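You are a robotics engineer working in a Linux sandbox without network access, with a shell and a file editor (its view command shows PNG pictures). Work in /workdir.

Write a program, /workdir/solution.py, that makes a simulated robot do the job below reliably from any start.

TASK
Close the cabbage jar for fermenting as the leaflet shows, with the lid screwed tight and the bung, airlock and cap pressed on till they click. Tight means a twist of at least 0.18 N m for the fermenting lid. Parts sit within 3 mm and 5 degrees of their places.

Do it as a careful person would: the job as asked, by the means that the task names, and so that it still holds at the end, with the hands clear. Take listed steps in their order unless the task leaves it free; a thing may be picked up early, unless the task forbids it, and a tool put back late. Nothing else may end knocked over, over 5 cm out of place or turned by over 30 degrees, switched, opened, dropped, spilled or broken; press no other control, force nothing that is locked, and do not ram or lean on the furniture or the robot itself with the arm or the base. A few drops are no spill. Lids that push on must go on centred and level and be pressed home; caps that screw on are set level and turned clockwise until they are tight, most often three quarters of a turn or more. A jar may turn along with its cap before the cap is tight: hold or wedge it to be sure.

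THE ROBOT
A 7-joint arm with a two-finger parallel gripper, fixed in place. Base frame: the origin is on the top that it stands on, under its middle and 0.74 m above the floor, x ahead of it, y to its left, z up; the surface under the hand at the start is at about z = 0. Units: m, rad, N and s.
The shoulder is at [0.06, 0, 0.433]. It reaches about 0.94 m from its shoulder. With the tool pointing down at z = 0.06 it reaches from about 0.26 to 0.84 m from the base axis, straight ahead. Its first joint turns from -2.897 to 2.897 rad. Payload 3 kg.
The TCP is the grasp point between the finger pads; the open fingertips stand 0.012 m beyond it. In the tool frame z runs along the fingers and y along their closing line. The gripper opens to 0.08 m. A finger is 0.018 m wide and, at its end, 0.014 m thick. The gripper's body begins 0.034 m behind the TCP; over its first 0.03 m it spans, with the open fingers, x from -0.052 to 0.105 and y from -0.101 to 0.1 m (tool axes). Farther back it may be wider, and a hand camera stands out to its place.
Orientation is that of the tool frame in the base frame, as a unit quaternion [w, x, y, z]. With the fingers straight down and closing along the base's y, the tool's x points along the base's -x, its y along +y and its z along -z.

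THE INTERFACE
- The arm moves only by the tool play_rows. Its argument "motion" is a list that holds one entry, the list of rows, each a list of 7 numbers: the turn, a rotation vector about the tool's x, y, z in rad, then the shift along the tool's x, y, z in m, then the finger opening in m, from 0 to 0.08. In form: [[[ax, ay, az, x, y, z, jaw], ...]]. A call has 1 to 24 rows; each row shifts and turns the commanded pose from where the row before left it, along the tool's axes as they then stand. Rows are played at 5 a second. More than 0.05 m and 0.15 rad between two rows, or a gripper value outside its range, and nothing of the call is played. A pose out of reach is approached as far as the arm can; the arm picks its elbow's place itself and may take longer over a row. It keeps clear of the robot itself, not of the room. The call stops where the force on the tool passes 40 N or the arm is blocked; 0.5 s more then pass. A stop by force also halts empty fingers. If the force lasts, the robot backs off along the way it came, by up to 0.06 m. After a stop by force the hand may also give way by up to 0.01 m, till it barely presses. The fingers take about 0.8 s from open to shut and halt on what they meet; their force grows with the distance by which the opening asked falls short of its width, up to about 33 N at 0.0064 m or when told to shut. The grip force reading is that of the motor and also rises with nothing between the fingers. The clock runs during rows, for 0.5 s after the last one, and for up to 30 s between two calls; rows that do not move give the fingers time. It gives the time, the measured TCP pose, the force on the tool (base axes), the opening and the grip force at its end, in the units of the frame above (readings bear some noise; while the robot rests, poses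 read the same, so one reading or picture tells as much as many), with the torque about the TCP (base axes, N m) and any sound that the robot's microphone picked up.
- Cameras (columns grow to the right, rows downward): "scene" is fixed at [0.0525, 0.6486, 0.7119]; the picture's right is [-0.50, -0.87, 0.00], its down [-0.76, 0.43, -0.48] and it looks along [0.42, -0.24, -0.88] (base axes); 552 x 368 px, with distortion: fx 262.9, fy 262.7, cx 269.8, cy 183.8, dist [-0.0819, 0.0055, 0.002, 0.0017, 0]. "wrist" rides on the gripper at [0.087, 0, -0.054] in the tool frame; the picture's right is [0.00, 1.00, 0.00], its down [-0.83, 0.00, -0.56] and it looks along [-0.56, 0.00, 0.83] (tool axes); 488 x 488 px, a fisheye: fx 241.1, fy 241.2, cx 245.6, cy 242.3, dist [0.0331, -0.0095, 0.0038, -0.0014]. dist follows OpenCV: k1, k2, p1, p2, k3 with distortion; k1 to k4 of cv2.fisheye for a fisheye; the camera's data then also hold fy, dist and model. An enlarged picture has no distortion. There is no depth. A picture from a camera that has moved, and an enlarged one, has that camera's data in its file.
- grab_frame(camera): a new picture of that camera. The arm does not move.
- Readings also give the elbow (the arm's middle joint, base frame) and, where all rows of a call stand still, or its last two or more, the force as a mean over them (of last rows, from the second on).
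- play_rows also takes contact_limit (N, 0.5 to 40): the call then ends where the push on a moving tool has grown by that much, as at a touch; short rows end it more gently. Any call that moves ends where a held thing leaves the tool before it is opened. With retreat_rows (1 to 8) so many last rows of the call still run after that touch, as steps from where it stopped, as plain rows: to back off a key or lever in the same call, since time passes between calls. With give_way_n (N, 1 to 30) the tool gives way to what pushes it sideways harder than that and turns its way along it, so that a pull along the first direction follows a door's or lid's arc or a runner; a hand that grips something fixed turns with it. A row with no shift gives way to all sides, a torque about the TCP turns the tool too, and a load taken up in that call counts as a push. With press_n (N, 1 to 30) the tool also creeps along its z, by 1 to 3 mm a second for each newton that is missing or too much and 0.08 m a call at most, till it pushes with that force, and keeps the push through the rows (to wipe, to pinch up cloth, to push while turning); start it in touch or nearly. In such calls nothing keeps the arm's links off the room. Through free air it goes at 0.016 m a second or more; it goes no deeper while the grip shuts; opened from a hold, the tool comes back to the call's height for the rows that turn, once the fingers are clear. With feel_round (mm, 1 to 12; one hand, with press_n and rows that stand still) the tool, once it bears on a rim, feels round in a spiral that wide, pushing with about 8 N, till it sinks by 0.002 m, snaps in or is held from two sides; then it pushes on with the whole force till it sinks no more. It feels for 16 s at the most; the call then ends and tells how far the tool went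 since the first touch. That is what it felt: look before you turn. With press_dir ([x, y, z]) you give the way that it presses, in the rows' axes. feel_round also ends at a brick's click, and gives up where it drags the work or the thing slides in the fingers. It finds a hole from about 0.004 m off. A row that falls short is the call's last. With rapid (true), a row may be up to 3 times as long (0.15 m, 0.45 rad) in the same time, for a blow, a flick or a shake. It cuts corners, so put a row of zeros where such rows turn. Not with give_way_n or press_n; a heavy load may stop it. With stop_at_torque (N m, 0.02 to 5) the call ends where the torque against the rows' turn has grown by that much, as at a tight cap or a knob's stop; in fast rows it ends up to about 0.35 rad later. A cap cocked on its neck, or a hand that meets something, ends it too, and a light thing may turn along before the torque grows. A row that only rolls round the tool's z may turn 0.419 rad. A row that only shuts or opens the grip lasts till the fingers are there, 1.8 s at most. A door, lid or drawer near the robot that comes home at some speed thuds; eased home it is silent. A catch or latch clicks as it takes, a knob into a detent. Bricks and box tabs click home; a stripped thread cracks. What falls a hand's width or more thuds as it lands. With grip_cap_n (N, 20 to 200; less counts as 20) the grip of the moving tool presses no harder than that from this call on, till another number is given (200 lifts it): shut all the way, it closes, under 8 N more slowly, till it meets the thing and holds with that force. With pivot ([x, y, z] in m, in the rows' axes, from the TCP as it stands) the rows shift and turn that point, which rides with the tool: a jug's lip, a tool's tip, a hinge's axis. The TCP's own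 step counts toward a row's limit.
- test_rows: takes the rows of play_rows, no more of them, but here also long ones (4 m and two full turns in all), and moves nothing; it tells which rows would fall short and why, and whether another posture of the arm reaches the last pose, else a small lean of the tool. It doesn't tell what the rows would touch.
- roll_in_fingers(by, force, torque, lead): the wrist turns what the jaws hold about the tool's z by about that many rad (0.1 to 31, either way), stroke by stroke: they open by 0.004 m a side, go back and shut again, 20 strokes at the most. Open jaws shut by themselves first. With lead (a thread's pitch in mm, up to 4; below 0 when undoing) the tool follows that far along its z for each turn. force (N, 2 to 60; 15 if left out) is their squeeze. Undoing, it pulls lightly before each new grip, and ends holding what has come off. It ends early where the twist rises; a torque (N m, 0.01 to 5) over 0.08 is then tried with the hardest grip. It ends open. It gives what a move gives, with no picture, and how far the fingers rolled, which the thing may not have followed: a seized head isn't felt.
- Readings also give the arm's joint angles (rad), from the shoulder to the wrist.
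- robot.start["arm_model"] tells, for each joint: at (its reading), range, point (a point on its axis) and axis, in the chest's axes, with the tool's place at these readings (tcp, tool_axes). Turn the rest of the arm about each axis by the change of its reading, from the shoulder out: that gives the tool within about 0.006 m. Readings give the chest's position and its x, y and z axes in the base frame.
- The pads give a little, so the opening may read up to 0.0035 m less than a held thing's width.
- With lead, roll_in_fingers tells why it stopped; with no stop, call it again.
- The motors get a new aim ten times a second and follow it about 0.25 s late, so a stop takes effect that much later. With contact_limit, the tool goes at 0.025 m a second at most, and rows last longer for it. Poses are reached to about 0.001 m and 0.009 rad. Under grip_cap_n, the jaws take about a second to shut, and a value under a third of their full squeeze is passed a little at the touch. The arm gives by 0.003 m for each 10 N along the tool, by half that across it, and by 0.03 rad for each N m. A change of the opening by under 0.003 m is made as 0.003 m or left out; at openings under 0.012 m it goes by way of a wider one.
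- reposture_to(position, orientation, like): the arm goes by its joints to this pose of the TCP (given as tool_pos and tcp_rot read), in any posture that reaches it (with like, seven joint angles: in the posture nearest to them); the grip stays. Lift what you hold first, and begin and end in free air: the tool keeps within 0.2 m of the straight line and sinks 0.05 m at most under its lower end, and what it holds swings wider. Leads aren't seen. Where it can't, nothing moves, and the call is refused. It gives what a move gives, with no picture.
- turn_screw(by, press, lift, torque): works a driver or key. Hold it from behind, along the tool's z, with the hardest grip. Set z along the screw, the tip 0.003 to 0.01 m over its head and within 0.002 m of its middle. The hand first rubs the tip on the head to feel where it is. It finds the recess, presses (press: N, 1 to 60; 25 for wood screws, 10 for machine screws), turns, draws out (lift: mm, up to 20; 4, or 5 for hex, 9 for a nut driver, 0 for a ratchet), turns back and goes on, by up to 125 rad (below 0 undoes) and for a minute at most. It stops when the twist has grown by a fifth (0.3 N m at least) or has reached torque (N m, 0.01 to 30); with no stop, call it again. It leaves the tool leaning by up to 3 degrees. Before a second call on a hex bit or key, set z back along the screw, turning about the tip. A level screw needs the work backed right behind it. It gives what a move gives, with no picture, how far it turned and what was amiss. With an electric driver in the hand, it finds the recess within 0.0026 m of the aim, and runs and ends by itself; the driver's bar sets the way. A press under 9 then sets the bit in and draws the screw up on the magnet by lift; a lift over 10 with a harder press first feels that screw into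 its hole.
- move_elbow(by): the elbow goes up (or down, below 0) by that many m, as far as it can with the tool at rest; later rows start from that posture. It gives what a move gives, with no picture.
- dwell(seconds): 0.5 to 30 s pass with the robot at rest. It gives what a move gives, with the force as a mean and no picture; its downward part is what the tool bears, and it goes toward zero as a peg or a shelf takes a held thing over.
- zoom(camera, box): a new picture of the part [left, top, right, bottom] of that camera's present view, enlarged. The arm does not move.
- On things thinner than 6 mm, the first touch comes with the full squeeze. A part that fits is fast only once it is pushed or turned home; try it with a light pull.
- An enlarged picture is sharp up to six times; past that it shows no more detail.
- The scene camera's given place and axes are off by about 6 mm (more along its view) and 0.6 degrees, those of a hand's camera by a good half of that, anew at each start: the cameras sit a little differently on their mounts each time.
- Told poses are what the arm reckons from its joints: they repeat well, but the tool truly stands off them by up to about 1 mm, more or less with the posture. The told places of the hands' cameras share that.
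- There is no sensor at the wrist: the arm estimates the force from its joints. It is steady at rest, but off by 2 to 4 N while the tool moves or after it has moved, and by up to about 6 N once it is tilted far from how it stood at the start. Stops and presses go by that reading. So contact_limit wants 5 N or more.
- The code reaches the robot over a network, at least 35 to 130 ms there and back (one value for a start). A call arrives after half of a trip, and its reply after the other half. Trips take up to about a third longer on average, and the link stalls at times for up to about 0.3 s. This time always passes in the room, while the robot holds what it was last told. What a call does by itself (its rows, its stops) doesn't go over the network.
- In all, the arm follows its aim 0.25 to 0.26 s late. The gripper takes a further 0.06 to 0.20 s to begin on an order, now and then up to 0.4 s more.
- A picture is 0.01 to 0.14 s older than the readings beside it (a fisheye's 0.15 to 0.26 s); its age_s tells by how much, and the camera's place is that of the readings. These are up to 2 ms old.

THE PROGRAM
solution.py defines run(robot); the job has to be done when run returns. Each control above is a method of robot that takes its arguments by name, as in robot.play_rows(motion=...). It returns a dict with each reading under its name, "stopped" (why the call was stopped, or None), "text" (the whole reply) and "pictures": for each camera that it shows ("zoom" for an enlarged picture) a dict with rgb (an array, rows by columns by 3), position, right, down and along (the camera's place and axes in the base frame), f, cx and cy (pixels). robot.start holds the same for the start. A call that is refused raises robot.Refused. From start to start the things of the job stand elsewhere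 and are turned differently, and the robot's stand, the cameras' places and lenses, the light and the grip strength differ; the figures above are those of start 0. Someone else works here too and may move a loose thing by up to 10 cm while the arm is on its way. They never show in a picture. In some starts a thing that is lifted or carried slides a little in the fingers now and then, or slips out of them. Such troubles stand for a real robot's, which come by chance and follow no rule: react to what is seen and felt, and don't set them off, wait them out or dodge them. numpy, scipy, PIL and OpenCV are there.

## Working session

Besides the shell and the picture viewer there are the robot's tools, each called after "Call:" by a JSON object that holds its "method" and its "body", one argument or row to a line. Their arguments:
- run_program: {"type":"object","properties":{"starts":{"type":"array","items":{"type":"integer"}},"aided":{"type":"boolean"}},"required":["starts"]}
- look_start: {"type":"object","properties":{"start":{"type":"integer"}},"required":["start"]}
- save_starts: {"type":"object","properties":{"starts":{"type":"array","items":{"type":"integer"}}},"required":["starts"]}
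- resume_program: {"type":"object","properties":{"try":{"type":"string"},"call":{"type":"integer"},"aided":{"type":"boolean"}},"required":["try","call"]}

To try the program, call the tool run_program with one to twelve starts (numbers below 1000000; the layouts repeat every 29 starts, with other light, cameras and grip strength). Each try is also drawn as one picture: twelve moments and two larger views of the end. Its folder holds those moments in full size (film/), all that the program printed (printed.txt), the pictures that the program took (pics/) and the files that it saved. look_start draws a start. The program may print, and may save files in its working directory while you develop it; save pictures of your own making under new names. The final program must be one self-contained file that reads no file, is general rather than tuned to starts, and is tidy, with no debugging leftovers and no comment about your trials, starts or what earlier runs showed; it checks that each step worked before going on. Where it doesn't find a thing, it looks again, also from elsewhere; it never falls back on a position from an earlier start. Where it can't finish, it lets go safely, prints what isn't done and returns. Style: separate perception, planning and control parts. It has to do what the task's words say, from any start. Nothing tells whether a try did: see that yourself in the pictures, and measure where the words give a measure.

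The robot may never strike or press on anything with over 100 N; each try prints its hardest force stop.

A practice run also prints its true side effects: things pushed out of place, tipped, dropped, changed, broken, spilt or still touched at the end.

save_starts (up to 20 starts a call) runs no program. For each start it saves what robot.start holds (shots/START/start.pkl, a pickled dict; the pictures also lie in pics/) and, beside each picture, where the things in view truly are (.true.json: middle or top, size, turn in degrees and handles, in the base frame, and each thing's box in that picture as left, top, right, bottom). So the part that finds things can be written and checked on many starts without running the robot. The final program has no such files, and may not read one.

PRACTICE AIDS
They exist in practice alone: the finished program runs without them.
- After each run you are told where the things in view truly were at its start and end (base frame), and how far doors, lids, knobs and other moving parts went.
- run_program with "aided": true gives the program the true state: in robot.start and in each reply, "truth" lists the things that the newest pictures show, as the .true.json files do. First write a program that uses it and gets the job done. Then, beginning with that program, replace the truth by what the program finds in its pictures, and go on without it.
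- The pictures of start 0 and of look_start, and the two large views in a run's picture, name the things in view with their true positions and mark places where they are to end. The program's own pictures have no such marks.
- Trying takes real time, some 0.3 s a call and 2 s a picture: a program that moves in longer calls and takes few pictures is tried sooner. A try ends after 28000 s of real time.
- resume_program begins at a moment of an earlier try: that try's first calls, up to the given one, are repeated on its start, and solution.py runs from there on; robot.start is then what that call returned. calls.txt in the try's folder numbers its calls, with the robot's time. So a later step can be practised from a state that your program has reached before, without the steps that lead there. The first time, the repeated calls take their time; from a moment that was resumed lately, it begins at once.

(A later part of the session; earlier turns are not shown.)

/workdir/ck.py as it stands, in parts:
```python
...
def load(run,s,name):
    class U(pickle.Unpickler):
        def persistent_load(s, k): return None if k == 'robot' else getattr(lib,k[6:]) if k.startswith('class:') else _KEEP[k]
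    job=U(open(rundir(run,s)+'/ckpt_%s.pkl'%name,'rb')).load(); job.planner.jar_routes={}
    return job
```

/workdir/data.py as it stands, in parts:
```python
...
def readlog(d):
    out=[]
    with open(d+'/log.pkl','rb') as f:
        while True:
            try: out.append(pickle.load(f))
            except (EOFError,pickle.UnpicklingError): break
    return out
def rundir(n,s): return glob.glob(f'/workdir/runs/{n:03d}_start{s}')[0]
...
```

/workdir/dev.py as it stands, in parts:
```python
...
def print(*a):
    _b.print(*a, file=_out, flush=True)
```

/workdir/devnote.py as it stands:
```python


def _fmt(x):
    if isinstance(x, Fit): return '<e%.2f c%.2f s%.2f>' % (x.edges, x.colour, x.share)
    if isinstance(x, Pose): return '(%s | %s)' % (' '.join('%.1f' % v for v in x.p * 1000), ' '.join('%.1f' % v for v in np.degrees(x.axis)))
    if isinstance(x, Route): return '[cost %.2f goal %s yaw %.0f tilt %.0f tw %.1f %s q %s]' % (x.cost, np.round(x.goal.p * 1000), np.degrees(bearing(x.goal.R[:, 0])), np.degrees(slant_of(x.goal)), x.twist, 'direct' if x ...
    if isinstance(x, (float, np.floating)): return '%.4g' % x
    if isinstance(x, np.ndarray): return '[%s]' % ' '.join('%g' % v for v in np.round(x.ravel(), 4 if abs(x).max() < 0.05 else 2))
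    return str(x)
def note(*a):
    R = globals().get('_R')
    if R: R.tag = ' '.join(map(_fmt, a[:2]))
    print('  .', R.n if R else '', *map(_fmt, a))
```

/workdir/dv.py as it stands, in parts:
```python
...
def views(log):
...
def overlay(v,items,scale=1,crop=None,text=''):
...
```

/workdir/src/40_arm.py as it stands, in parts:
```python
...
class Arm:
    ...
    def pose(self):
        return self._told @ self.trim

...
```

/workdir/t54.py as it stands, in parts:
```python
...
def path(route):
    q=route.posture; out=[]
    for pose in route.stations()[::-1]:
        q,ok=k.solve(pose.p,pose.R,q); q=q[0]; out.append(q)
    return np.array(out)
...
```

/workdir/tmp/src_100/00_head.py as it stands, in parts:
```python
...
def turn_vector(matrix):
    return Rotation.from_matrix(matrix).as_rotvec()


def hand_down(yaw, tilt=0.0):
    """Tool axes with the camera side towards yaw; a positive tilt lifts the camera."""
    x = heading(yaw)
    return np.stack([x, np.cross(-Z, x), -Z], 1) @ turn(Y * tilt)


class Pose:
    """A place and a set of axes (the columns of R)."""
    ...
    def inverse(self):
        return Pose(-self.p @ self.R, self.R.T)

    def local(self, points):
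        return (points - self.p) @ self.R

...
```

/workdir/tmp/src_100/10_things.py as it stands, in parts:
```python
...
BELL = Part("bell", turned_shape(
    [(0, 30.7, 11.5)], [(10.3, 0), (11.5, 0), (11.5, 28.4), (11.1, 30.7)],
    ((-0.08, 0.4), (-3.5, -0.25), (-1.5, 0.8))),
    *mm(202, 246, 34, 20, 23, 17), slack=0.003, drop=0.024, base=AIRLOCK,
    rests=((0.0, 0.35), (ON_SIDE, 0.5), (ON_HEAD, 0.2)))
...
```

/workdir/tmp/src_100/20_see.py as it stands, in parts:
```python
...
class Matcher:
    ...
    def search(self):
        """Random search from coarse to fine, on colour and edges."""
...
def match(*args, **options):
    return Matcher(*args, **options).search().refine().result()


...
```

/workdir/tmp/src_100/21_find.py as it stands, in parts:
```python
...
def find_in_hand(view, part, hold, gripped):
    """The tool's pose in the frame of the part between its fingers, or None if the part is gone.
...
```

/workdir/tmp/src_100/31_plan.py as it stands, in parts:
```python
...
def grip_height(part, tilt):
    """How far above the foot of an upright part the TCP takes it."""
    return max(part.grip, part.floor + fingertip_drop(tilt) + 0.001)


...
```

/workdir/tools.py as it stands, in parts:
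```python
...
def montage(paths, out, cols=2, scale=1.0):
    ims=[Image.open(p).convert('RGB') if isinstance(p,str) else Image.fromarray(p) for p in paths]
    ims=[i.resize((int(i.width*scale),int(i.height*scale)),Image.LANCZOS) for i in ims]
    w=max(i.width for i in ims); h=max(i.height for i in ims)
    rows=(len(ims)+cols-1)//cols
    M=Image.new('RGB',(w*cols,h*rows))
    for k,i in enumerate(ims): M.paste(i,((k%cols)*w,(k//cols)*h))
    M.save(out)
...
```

```bash
cd /workdir; sed -n 360,385p runs/101_start1034/calls.txt | cut -c1-140; cat sh.py | head -30; cat ck.py; sed -n 1,331p src/20_see.py
```

```text
360 611.2 s play_rows
361 612.2 s dwell
362 612.3 s zoom
363 613.8 s play_rows
364 615.4 s play_rows
365 616.3 s play_rows
366 617.9 s play_rows
367 619.3 s play_rows
368 621.7 s play_rows
369 623.5 s reposture_to
370 623.5 s test_rows
371 624.3 s play_rows
372 625.1 s play_rows
373 626.1 s dwell
374 626.2 s zoom
375 627.0 s play_rows
376 627.8 s play_rows
377 628.5 s play_rows
378 629.3 s play_rows
379 634.5 s play_rows
380 635.2 s play_rows
381 636.0 s play_rows
382 636.8 s play_rows
383 637.5 s play_rows
384 638.5 s play_rows
385 639.8 s play_rows
# usage: sh.py RUN START call[,call..] [scale] : montage of the pictures taken at these calls (or 'z' for all zooms, 'w' all wide)
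import sys,cv2,numpy as np
from data import *
from tools import montage
log=readlog(rundir(int(sys.argv[1]),sys.argv[2])); ims=[]; sel=sys.argv[3]
lo,hi=(map(int,sel[1:].split('-')) if sel[0] in 'zwa' and len(sel)>1 else (0,9999))
for i,(n,k,r,tag) in enumerate(log):
    if isinstance(r,dict) and r.get('pictures') and ((sel[0] in 'za' and n=='zoom' or sel[0] in 'wa' and n=='grab_frame') and lo<=i<=hi or str(i) in sel.split(',')):
        im=list(r['pictures'].values())[0]['rgb'].copy(); cv2.putText(im,str(i),(5,25),0,0.9,(255,255,255),4); cv2.putText(im,str(i),(5,25),0,0.9,(0,0,0),2); ims.append(im)
sc=float(sys.argv[4]) if len(sys.argv)>4 else 0.7
montage(ims,'tmp/m1.png',min(len(ims),int(1900/(ims[0].shape[1]*sc))),sc)
from dv import *
import pickle,lib
from lib import _fmt
_KEEP = {k: v for k, v in vars(lib).items() if isinstance(v, (Part, Shape))}
_KEEP.update({'STAND%d' % i: s for i, s in enumerate(STAND)})
def load(run,s,name):
    class U(pickle.Unpickler):
        def persistent_load(s, k): return None if k == 'robot' else getattr(lib,k[6:]) if k.startswith('class:') else _KEEP[k]
    job=U(open(rundir(run,s)+'/ckpt_%s.pkl'%name,'rb')).load(); job.planner.jar_routes={}
    return job


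# ======================================================================================
# Perception
# ======================================================================================

class Camera:
    """What this start has taught about a camera: its mounting error and its colour cast."""

    def __init__(self):
        self.error = np.zeros(6)
        self.wood_seen = []

    @property
    def wood(self):
        return np.median(self.wood_seen, 0) if self.wood_seen else np.array([0.24, -0.45, 4.95])


class View:
    """A picture with its geometry. hand lists the robot's own solids in front of it."""

    def __init__(self, picture, camera, hand=()):
        self.camera, self.hand = camera, list(hand)
        axes = np.transpose([picture["right"], picture["down"], picture["along"]])
        self.told = Pose(picture["position"], Rotation.from_matrix(axes).as_matrix())
        self.focal = np.array([picture["f"], picture.get("fy", picture["f"])], float)
        self.centre = np.array([picture["cx"], picture["cy"]], float)
        self.fisheye = picture.get("model") == "fisheye"
        self.dist = np.array(picture.get("dist", np.zeros(5)), float)
        self.rgb = np.ascontiguousarray(picture["rgb"], np.uint8)
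        self.size = np.array(self.rgb.shape[1::-1])
        red, green, blue = np.moveaxis(np.log(cv2.GaussianBlur(
            self.rgb.astype(np.float32), (0, 0), 0.6) + 6), 2, 0)
        self.tint = np.stack([red - green, blue - green, green], -1)
        self.cache = {}

    def learn_wood(self):
        woody = ((self.tint > (0.12, -0.9, 4.0)) & (self.tint < (0.5, -0.22, 6.0))).all(-1)
        if woody.mean() > 0.05:
            self.camera.wood_seen.append(np.median(self.tint[woody], 0))

    def pose(self, error=None):
        error = self.camera.error if error is None else error
        return self.told @ Pose(error[:3], turn(error[3:]))

    @property
    def eye(self):
        return self.pose().p

    @property
    def tool(self):
        """The pose of the tool that carries the camera; steadier than the arm's own reading."""
        return self.told @ CAMERA.inverse()

    def unscreened(self):
        """This view, for looking at the hand itself."""
        view = copy.copy(self)
        view.hand = []
        return view

    def pixel_size(self, point):
        """The length at a point that one pixel spans."""
        return norm(point - self.eye) / self.focal[0]

    def project(self, points, error=None):
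        """Pixel coordinates; far outside the picture for points that the lens cannot see."""
        local = self.pose(error).local(points)
        across = np.maximum(norm(local[..., :2]), 1e-9)
        angle = np.arctan2(across, local[..., 2])
        if self.fisheye:
            bent = angle * np.polyval([*self.dist[::-1], 1], angle ** 2)
            plane = local[..., :2] * (bent / across)[..., None]
        else:
            plane = local[..., :2] / np.maximum(local[..., 2:], 1e-6)
            if self.dist.any():
                k1, k2, p1, p2, k3 = self.dist
                r2 = (plane ** 2).sum(-1, keepdims=True)
                plane = (plane * (1 + r2 * (k1 + r2 * (k2 + r2 * k3)) + 2 * (plane @ (p2, p1))[..., None])
                         + r2 * (p2, p1))
        return np.where((angle < 1.06)[..., None], plane * self.focal + self.centre, -1e4)

    def at_height(self, pixels, z):
        """The points at height z that the pixels look at (NaN above the horizon)."""
        plane = ((np.reshape(pixels, (-1, 2)) - self.centre) / self.focal)[:, None]
        undistort = cv2.fisheye.undistortPoints if self.fisheye else cv2.undistortPoints
        plane = undistort(plane, np.eye(3), self.dist)[:, 0]
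        pose = self.pose()
        rays = np.c_[plane, np.ones(len(plane))] @ pose.R.T
        length = np.where(rays[:, 2] < -0.05, (z - pose.p[2]) / np.minimum(rays[:, 2], -0.05), np.nan)
        return pose.p + rays * length[:, None]

    def contains(self, pixels, border=2):
        return ((pixels >= border) & (pixels <= self.size - 1 - border)).all(-1)

    def shows(self, points, screens=()):
        """Whether the points are in the picture, and behind neither the hand nor a screen."""
        shown, eye = self.contains(self.project(points)), self.eye
        for solid in [*self.hand, *screens]:
            shown &= ~solid.hides(points, eye)
        return shown

    def _cached(self, key, make):
        if key not in self.cache:
            self.cache[key] = make()
        return self.cache[key]

    def likeness(self, colour, blur=0):
        """How well each pixel matches a colour range, 0 to 1."""
        def make():
            if blur:
                return cv2.GaussianBlur(self.likeness(colour), (0, 0), blur)
            low, high = np.transpose(colour) + self.camera.wood
            depth = np.minimum(self.tint - low, high - self.tint) / (0.06, 0.08, 0.25)
            return np.clip(depth + 0.5, 0, 1).min(-1).astype(np.float32)
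        return self._cached((colour, blur), make)

    @property
    def lab(self):
        return self._cached("lab", lambda: cv2.GaussianBlur(
            cv2.cvtColor(self.rgb, cv2.COLOR_RGB2LAB) * np.float32([0.6, 1, 1]), (0, 0), 0.8))

    def edge_field(self, blur):
        """Saturated structure tensor (xx, xy, yy), spread out so that near misses score."""
        def make():
            if blur:
                return cv2.GaussianBlur(self.edge_field(0), (0, 0), blur) * np.float32(np.sqrt(blur))
            gx, gy = (cv2.Sobel(self.lab, -1, *order, scale=1 / 8) for order in ((1, 0), (0, 1)))
            tensor = np.stack([(a * b).sum(-1) for a, b in ((gx, gx), (gx, gy), (gy, gy))], -1)
            return tensor / (tensor[..., :1] + tensor[..., 2:] + 16)
        return self._cached(("edges", blur), make)

    def find_edges(self, pixels, normals, reach):
        """Offset along each normal to the best edge within reach, and that edge's contrast."""
        ticks = np.arange(-reach - 1.5, reach + 1.51, 0.5)
        line = pixels[:, None] + ticks[None, :, None] * normals[:, None]
        side = (normals[:, ::-1] * (1, -1))[:, None]
        profile = sum(sample(self.lab, line + k * side) for k in (-1.5, 0, 1.5)) / 3
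        step = norm(profile[:, 4:] - profile[:, :-4])
        before, here, after, ticks = step[:, :-2], step[:, 1:-1], step[:, 2:], ticks[3:-3]
        merit = (np.minimum(here, 20) * ((here >= before) & (here > after))
                 * np.exp(-0.5 * (ticks / (0.7 * reach)) ** 2))
        pick = np.arange(len(pixels)), merit.argmax(1)
        a, b, c = before[pick], here[pick], after[pick]
        offset = ticks[pick[1]] + 0.25 * (a - c) / np.minimum(a - 2 * b + c, -1e-6)
        found = merit[pick] > 0
        return np.where(found, offset, 0), np.where(found, b, 0)


def sample(image, pixels):
    """Bilinear lookup for any array of pixel coordinates; zero outside the picture."""
    points = np.reshape(pixels, (-1, 2)).astype(np.float32)
    padded = np.resize(points, (len(points) // 1024 + 1, 1024, 2))
    values = cv2.remap(image, padded, None, cv2.INTER_LINEAR).reshape(-1, *image.shape[2:])
    return values[:len(points)].reshape(*np.shape(pixels)[:-1], *image.shape[2:])


class Outline:
    """The points of a shape's edges that a view shows, in the shape's own frame."""

    def __init__(self, view, shape, pose, screens=()):
        eye = pose.local(view.eye)
        lines = shape.lines + [line for solid in shape.solids for line in self._flanks(solid, eye)]
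        points, tangents = (np.concatenate(column) for column in zip(*lines))
        sight = unit(eye - points)
        across = unit(np.cross(tangents, sight))
        way = np.linspace(0, 2, 81)[None, 1:, None] ** 2 * shape.size / 2 * sight[:, None]
        open_to_eye = distance(shape.solids, points[:, None] + way).min(1) > -3e-4
        through, margin = np.concatenate([way, -way], 1), np.clip(1.5 * view.pixel_size(pose.p), 0.001, 0.0015)
        covered = [distance(shape.solids, (points + side * margin * across)[:, None] + through).min(1) < 0
                   for side in (1, -1)]
        across[covered[0]] *= -1
        border = covered[0] != covered[1]
        keep = open_to_eye & view.shows(pose @ points, screens)
        self.share = keep.sum() / max(open_to_eye.sum(), 1)
        self.view, self.colour, self.points, self.border = view, shape.colour, points[keep], border[keep]
        self.pixels = view.project(pose @ self.points)
        along = unit(view.project(pose @ (points + 1e-4 * tangents)[keep]) - self.pixels)
        outward = view.project(pose @ (points + 1e-4 * across)[keep]) - self.pixels
        self.normals = along[:, ::-1] * (1, -1)
        self.normals *= np.where((self.normals * outward).sum(1) < 0, -1, 1)[:, None]

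    @staticmethod
    def _flanks(solid, eye):
        if not isinstance(solid, Tube) or solid.half[2] < 0.0035 or norm(eye[:2]) < 1.05 * solid.radius:
            return []
        heights = np.linspace(-0.8, 0.8, int(solid.half[2] / 0.001))[:, None] * solid.half[2] * Z
        spread = np.arccos(solid.radius / norm(eye[:2]))
        return [(solid.pose @ (solid.radius * heading(bearing(eye) + side * spread) + heights),
                 np.tile(Z, (len(heights), 1))) for side in (1, -1)]

    def edge_score(self, pixels, blur):
        nx, ny = self.normals.T
        weights = np.stack([nx * nx, 2 * nx * ny, ny * ny], -1)
        return (sample(self.view.edge_field(blur), pixels) * weights).sum(-1).mean(-1)

    def colour_score(self, pixels, blur, depth):
        """The shape's colour just inside its border, less that just outside."""
        if self.colour is None or not self.border.any():
            return np.zeros(pixels.shape[:-2])
        likeness, pixels = self.view.likeness(self.colour, blur), pixels[..., self.border, :]
        step = depth * self.normals[self.border]
        return (sample(likeness, pixels - step) - sample(likeness, pixels + step)).mean(-1)


@dataclass
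class Fit:
    pose: Pose
    pixel: float           # size of a pixel at the shape
    edges: float = 0.0     # share of the outline that lies on an edge in the picture
    colour: float = 0.0    # contrast of the shape's colour across its border
    share: float = 0.0     # share of the outline that nothing hides

    @property
    def score(self):
        return (self.edges + self.colour) / 2


class Matcher:
    """Fits a shape to one or more views, starting from a guess.

    spread gives the guess's uncertainty as three shifts and three turns, in the given axes and
    about the given pivot; a zero holds that freedom fixed.
    """

    def __init__(self, views, shape, guess, spread, axes=None, pivot=None, screens=()):
        self.views, self.shape, self.screens = views, shape, screens
        self.frame = Pose(guess.p if pivot is None else pivot, axes)
        self.guess = self.frame.inverse() @ guess
        self.spread = np.array(spread, float)
        self.pixel = views[0].pixel_size(guess.p)
        self.state, self.merit = np.zeros(6), 0.0

    @property
    def pose(self):
        change = self.state * self.spread
        return self.frame @ Pose(change[:3], turn(change[3:])) @ self.guess

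    def _outlines(self):
        outlines = (Outline(view, self.shape, self.pose, self.screens) for view in self.views)
        return [outline for outline in outlines if len(outline.points) > 10]

    def _pixels(self, outline, states):
        change = states * self.spread
        points = (self.guess @ outline.points) @ turn(change[:, 3:]).transpose(0, 2, 1)
        return outline.view.project(self.frame @ (points + change[:, None, :3]))

    def _likeness(self, outline, states, blur):
        pixels = self._pixels(outline, states)
        return outline.edge_score(pixels, blur) + outline.colour_score(pixels, blur, 1.5 * blur)

    def _misses(self, outline, reach):
        """For each outline point: how it moves with the state, its nearest edge, and the contrast."""
        pixels = self._pixels(outline, self.state + np.r_[np.zeros((1, 6)), 0.01 * np.eye(6)])
        slopes = ((pixels[1:] - pixels[0]) * outline.normals).sum(-1).T / 0.01
        return slopes, *outline.view.find_edges(pixels[0], outline.normals, np.ceil(reach))

    def search(self):
        """Random search from coarse to fine, on colour and edges."""
        stride = self.spread * np.repeat((1, self.shape.size / 2), 3) / self.pixel
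        random, reach, outlines = np.random.default_rng(0), stride.max(), self._outlines()
        count = min(60 * 2 ** np.count_nonzero(stride > 0.2 * reach), 700)
        while reach > 0.7 and outlines:
            blur = 2 ** int(np.clip(np.log2(reach / 2), 0, 3))
            states = random.normal(size=(count, 6)) * np.minimum(1, reach / np.maximum(stride, 1e-9))
            states = self.state + states * (stride > 0) * (np.arange(count) > 0)[:, None]
            score = np.mean([self._likeness(outline, states, blur) for outline in outlines], 0)
            score -= 0.006 * (states ** 2).sum(1)
            self.state, self.merit = states[score.argmax()], score.max()
            reach /= 2.2
        return self

    def refine(self):
        """Robust least squares on the distances to the nearest edges."""
        slack = max(0.6, 1.5e-4 / self.pixel)
        for reach in (5 * slack, 3 * slack):
            outlines = self._outlines()
            for _ in range(3 if outlines else 0):
                misses = [self._misses(outline, reach) for outline in outlines]
                slopes, offset, contrast = map(np.concatenate, zip(*misses))
                step = np.zeros(6)
                for _ in range(3):
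                    weight = np.clip(contrast / 8, 0, 1) / (1 + ((offset - slopes @ step) / slack) ** 2)
                    weighted = slopes.T * weight * 40 / len(weight) / slack ** 2
                    step = np.linalg.solve(weighted @ slopes + np.eye(6), weighted @ offset - self.state)
                self.state = self.state + step
        return self

    def result(self):
        slack, ratings = max(1.0, 4e-4 / self.pixel), []
        for outline in self._outlines():
            offset, contrast = outline.view.find_edges(outline.pixels, outline.normals, np.ceil(2 * slack))
            ratings.append(((np.clip(contrast / 3 - 0.7, 0, 1) * (abs(offset) <= slack)).mean(),
                            outline.colour_score(outline.pixels, 0, max(1.5, 0.001 / self.pixel)), outline.share))
        return Fit(self.pose, self.pixel, *(np.mean(ratings, 0) if ratings else ()))


def match(*args, **options):
    return Matcher(*args, **options).search().refine().result()


def on_table(shift, turn_spread=0.0):
    """The spread of something that can only slide and turn on the table."""
    return (shift, shift, 0, 0, 0, turn_spread)


def blobs(view, colour, z, area, wood_around=0.3):
    """Patches of a colour that have about the given area, if they lie at height z, and wood
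    around them. Gives each one's place and the heading of its longest extent."""
    mask = cv2.morphologyEx((view.likeness(colour) > 0.5).astype(np.uint8), cv2.MORPH_CLOSE, np.ones((3, 3)))
    count, labels, stats, centres = cv2.connectedComponentsWithStats(mask)
    found = []
    for label, place in zip(range(1, count), view.at_height(centres, z)[1:]):
        if not norm(flat(place)) < 1.15:
            continue
        pixel = view.pixel_size(place)
        if stats[label, 4] < 8 or not 0.15 < stats[label, 4] * pixel ** 2 / area < 4:
            continue
        if not view.shows(place):
            continue
        rows, columns = np.nonzero(labels == label)
        pixels = np.c_[columns, rows].astype(np.float32)
        hull = cv2.convexHull(pixels)[:, 0]
        around = hull + unit(hull - centres[label]) * max(3, 0.008 / pixel)
        around = np.linspace(around, np.roll(around, 1, 0), 4).reshape(-1, 2)
        if sample(view.likeness(WOOD), around).mean() < wood_around:
            continue
        points = view.at_height(pixels[::len(pixels) // 300 + 1], z)
        if np.isfinite(points).all():
            direction = np.linalg.eigh(np.cov(points.T))[1][:, -1]
            found.append((view.at_height((hull.min(0) + hull.max(0)) / 2, z)[0], bearing(direction)))
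    return found
```

```bash
cd /workdir; cat dv.py data.py tools.py | head -120; grep -l find_in_hand t*.py | head; cat dev.py devrun.py | head -90
```

```text
import importlib,subprocess,sys,glob,numpy as np,cv2,time
from data import *
from tools import montage
import os,tempfile; _d=tempfile.mkdtemp(dir='/workdir/tmp',prefix='lib'); import atexit,shutil; atexit.register(shutil.rmtree,_d)
open(_d+'/lib.py','w').write(''.join(open(f).read() for f in sorted(glob.glob('/workdir/src/*.py')))+open('/workdir/devnote.py').read())
sys.path.insert(0,_d)
import lib as S
from lib import *
NAME={DISC:'follower disc',WEIGHT:'stoneware weight',SEAL:'rim seal',LID:'fermenting lid',BUNG:'rubber bung',AIRLOCK:'airlock',BELL:'airlock bell',CAP:'airlock cap'}
def toolpose(r): return Pose(r['tool_pos'],Rotation.from_quat(np.roll(r['tcp_rot'],-1)).as_matrix())
def views(log):
    cams={'wrist':Camera(),'scene':Camera()}; out=[]; last=None
    for n,(name,k,r,tag) in enumerate(log):
        if not isinstance(r,dict): continue
        if 'tool_pos' in r: last=r
        for cam,p in (r.get('pictures') or {}).items():
            c=k.get('camera','wrist' if cam=='zoom' else cam); t=toolpose(last)
            hand=[s.moved(t) for s in (HAND_SCREEN if c=='wrist' else HAND_BODY)+fingers(last['opening'])]
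            v=View(p,cams[c],hand); v.tag=tag; v.n=n; v.cam=c; v.zoom=cam=='zoom'; v.reading=t; v.opening=last['opening']; v.truth={t['name']:t for t in r.get('truth') or []}
            if not v.zoom: v.learn_wood()
            out.append(v)
    return out
def overlay(v,items,scale=1,crop=None,text=''):
    im=v.rgb.copy(); o=np.zeros(2)
    if crop is not None:
        c=v.project(crop[0]); h=crop[1]/v.pixel_size(crop[0]); scale=crop[2]/(2*h); o=c-h
        im=cv2.warpAffine(im,np.array([[scale,0,-o[0]*scale],[0,scale,-o[1]*scale]]),(crop[2],crop[2]),flags=cv2.INTER_CUBIC)
    elif scale!=1: im=cv2.warpAffine(im,np.array([[scale,0,0],[0,scale,0.]]),tuple((v.size*scale).astype(int).tolist()),flags=cv2.INTER_CUBIC)
    for it in items:
        ol=Outline(v,*it)
        for p,b in zip(ol.pixels,ol.border): cv2.circle(im,tuple(np.round((p-o)*scale).astype(int).tolist()),1,(255,0,255) if b else (0,255,255),-1)
    if text: cv2.putText(im,text,(3,14),0,0.45,(255,255,255),3); cv2.putText(im,text,(3,14),0,0.45,(0,0,0),1)
    return im
def calibrated(run,s):
    log=readlog(rundir(run,s)); V=views(log); import re as _re
    txt=open(rundir(run,s)+'/dev.txt').read(); m=_re.search(r'holder \((\S+) (\S+) (\S+) .*\[(.*)\]',txt)
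    V[1].camera.error=np.array(m.group(4).split(),float)
    return log,V,mm(*map(float,m.groups()[:3]))
import pickle,glob,numpy as np
def readlog(d):
    out=[]
    with open(d+'/log.pkl','rb') as f:
        while True:
            try: out.append(pickle.load(f))
            except (EOFError,pickle.UnpicklingError): break
    return out
def rundir(n,s): return glob.glob(f'/workdir/runs/{n:03d}_start{s}')[0]
def survey(s): return readlog(rundir(32 if s<8 else 33,s))
def pictures(log):
    out=[]
    for name,k,r,tag in log:
        if isinstance(r,dict):
            for cam,p in (r.get('pictures') or {}).items(): out.append(dict(tag=tag,cam=k.get('camera',cam),zoom=cam=='zoom',pic=p,reply=r,truth={t['name']:t for t in r.get('truth') or []}))
    return out
def truth(log,first=True):
    T={}
    for name,k,r,tag in log:
        if isinstance(r,dict):
            for t in r.get('truth') or []:
                if first: T.setdefault(t['name'],t)
                else: T[t['name']]=t
    return T
import sys, numpy as np
from PIL import Image
def montage(paths, out, cols=2, scale=1.0):
    ims=[Image.open(p).convert('RGB') if isinstance(p,str) else Image.fromarray(p) for p in paths]
    ims=[i.resize((int(i.width*scale),int(i.height*scale)),Image.LANCZOS) for i in ims]
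    w=max(i.width for i in ims); h=max(i.height for i in ims)
    rows=(len(ims)+cols-1)//cols
    M=Image.new('RGB',(w*cols,h*rows))
    for k,i in enumerate(ims): M.paste(i,((k%cols)*w,(k//cols)*h))
    M.save(out)
if __name__=='__main__':
    montage(sys.argv[4:],sys.argv[1],int(sys.argv[2]),float(sys.argv[3]))
t50.py


# ---- development logging (not part of the final program)
import pickle as _pickle, time as _time
class Logged:
    def __init__(s, robot):
        s._r = robot; s.start = robot.start; s.Refused = robot.Refused; s.log = [('start', {}, robot.start, '')]; s.T = {}; s.tag = ''; s.n = 0
        s._upd(robot.start); s._f = open('log.pkl', 'wb'); _pickle.dump(s.log[0], s._f)
    def _upd(s, r):
        for t in r.get('truth') or []: s.T[t['name']] = t
    def __getattr__(s, name):
        fn = getattr(s._r, name)
        def call(**k):
            s.n += 1
            try: r = fn(**k)
            except s.Refused as e:
                _pickle.dump((name, k, 'REFUSED ' + str(e), s.tag), s._f); s._f.flush(); raise
            s._upd(r); _pickle.dump((name, k, r, s.tag), s._f); s._f.flush()
            return r
        return call
_out = open('dev.txt', 'w')
import builtins as _b
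def print(*a):
    _b.print(*a, file=_out, flush=True)

import io as _io
_KEEP = {k: v for k, v in list(globals().items()) if isinstance(v, (Part, Shape))}
_KEEP.update({'STAND%d' % i: s for i, s in enumerate(STAND)})
def _dump(job, path):
    ids = {id(v): k for k, v in _KEEP.items()}; ids[id(job.arm.robot)] = 'robot'
    class P(_pickle.Pickler):
        def persistent_id(s, o):
            if isinstance(o, type) and o.__module__ == __name__: return 'class:' + o.__name__
            return ids.get(id(o))
    for v in job.eyes.first.values(): v.cache = {}
    with open(path, 'wb') as f: P(f).dump(job)
    r = job.arm.reading; _pickle.dump((r['time'], r['tool_pos'], r['joint angles']), open(path + '.meta', 'wb'))
def _load(path, robot):
    class U(_pickle.Unpickler):
        def persistent_load(s, k): return robot if k == 'robot' else globals()[k[6:]] if k.startswith('class:') else _KEEP[k]
    job = U(open(path, 'rb')).load(); job.arm.at_rest = False
    return job
if 'Job' in globals():
    _complete = Job.complete
    def _c(job, part):
        _dump(job, 'ckpt_%s.pkl' % part.name.split()[-1]); return _complete(job, part)
    Job.complete = _c
_run = run
def run(robot):
    import traceback, time
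    robot = Logged(robot)
    globals()['_R'] = robot
    t0 = time.process_time()
    try: _run(robot)
    except Exception:
        print(traceback.format_exc()); _b.print('CRASH', traceback.format_exc()[-600:])
    import resource; note('cpu', time.process_time() - t0, 'MB', resource.getrusage(resource.RUSAGE_SELF).ru_maxrss // 1024)
    _b.print(*[l.strip()[:110] for l in open('dev.txt') if not l.startswith('  .')][-6:], sep='\n')
```

```bash
cd /workdir; cat > t90.py <<'EOF'
from dv import *
import ck
ims=[]
for run,s,n0 in ((101,1034,72),(79,48,None)):
    job=ck.load(run,s,'bell'); log=readlog(rundir(run,s))
    if n0 is None:
        import re
        n0=int([re.search(r'(\d+) in hand bell',l).group(1) for l in open(rundir(run,s)+'/dev.txt') if 'in hand bell' in l][0])
    V=[v for v in views(log) if v.n==n0][0]; V.camera=job.eyes.cameras['wrist']
    hold=Pose((0,0,grip_height(BELL,-0.4)),hand_down(0,-0.4))
    tool=V.tool; guess=tool@hold.inverse()
    h=find_in_hand(V,BELL,hold,True)
    ims+= [V.rgb,overlay(V,[(BELL.shape,guess)]),overlay(V,[(BELL.shape,tool@h.inverse())])]
    for sp in (0.08,0.04,0.02,0.01):
        f=match([V],BELL.shape,guess,(0.003,0.0005,0.003,0.01,sp,0.01),axes=tool.R,pivot=tool.p)
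        print(sp,lib._fmt(f) if False else (round(f.edges,2),round(f.colour,2)),(tool.local(f.pose.p)-hold.inverse().p)*1000,np.degrees(turn_vector(tool.R.T@f.pose.R@hold.R)))
montage(ims,'tmp/m1.png',3,1.2)
EOF
python t90.py 2>&1 | tail -20
```

```text
  .  in hand bell <e0.79 c0.72 s0.82> shift [0.44 0.28 0.17] turn [-0.08 1.34 0.04]
0.08 (np.float64(0.79), np.float64(0.72)) [0.44261526 0.28067147 0.17085137] [-0.08158385  1.33635882  0.03640628]
0.04 (np.float64(0.83), np.float64(0.72)) [-0.21808533  0.29405029  0.32972757] [-0.16564872 -1.84574326  0.06713378]
0.02 (np.float64(0.96), np.float64(0.73)) [ 0.50658414  0.32861482 -0.26461156] [-0.09715755  0.03555205  0.04146429]
0.01 (np.float64(0.94), np.float64(0.73)) [ 0.50457976  0.32858543 -0.26450442] [-0.09654326  0.03156801  0.04068448]
  .  in hand bell <e0.72 c0.83 s0.88> shift [1.96 0.33 0.41] turn [-0.31 9.06 0.16]
0.08 (np.float64(0.72), np.float64(0.83)) [1.95755053 0.32974544 0.40687603] [-0.31179336  9.0580551   0.15863175]
0.04 (np.float64(0.93), np.float64(0.76)) [ 0.50687292  0.31674253 -0.77793421] [-0.15563035  1.31507112  0.06178326]
0.02 (np.float64(0.84), np.float64(0.77)) [-0.11160173  0.29850442 -0.43549052] [-0.04752358 -1.05074305  0.01945284]
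0.01 (np.float64(0.85), np.float64(0.76)) [ 0.17446165  0.25766557 -0.66626741] [ 0.21927821 -0.23274959 -0.08992331]
```

View /workdir/tmp/m1.png

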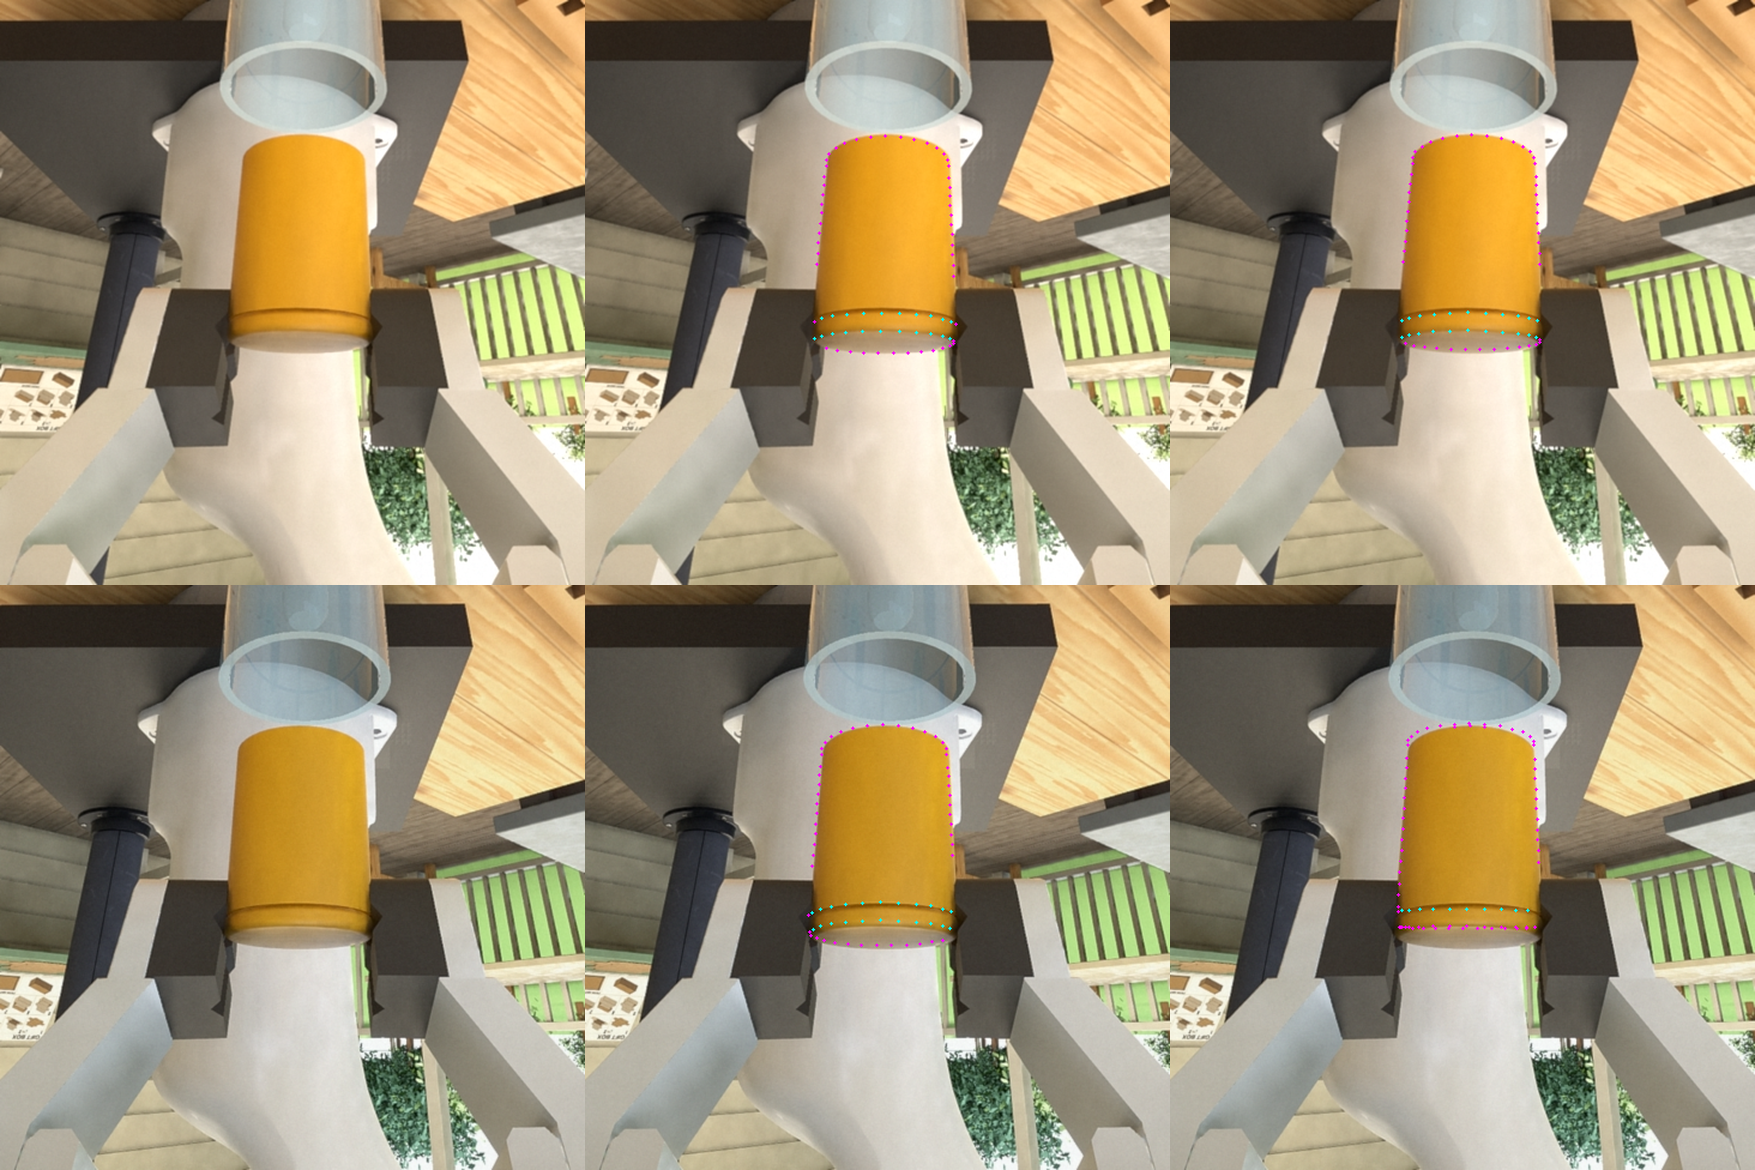

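```bash
cd /workdir; cat > t91.py <<'EOF'
from dv import *
import ck,re,pickle
data=[]
for d in sorted(glob.glob('runs/*_start*')):
    run=int(d.split('/')[1][:3]); s=int(d.split('start')[1])
    if run<72 or not os.path.exists(d+'/ckpt_bell.pkl'): continue
    L=open(d+'/dev.txt').read().split('\n'); ih=None; got=None
    for l in L:
        m=re.search(r'route \[cost \S+ goal \[\s*(\S+)\s+(\S+)\s+(\S+)\] yaw (\S+) tilt (\S+)',l)
        if m: last=[float(x) for x in m.groups()]
        m=re.search(r'(\d+) in hand bell .*shift \[(.*?)\] turn \[(.*?)\]',l)
        if m: ih=(int(m.group(1)),last,np.array(m.group(2).split(),float),np.array(m.group(3).split(),float))
        m=re.search(r'on jar bell <.*?> \((.*?) \| (.*?)\)',l)
        if m and ih and not got: got=(ih,np.array(m.group(1).split(),float))
    if not got: continue
    try: job=ck.load(run,s,'bell')
    except Exception as e: print(d,e); continue
    log=readlog(d); n0=got[0][0]
    name,k,r,tag=log[n0]
    if name!='zoom': print(d,name); continue
    last=[x[2] for x in log[:n0+1] if isinstance(x[2],dict) and 'tool_pos' in x[2]][-1]
    cam=job.eyes.cameras['wrist']
    data.append(dict(d=d,pic=r['pictures']['zoom'],err=cam.error,wood=cam.wood,tool=(last['tool_pos'],last['tcp_rot']),opening=last['opening'],got=got))
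pickle.dump(data,open('tmp/bells.pkl','wb')); print(len(data))
EOF
python t91.py
```

```text
58
```

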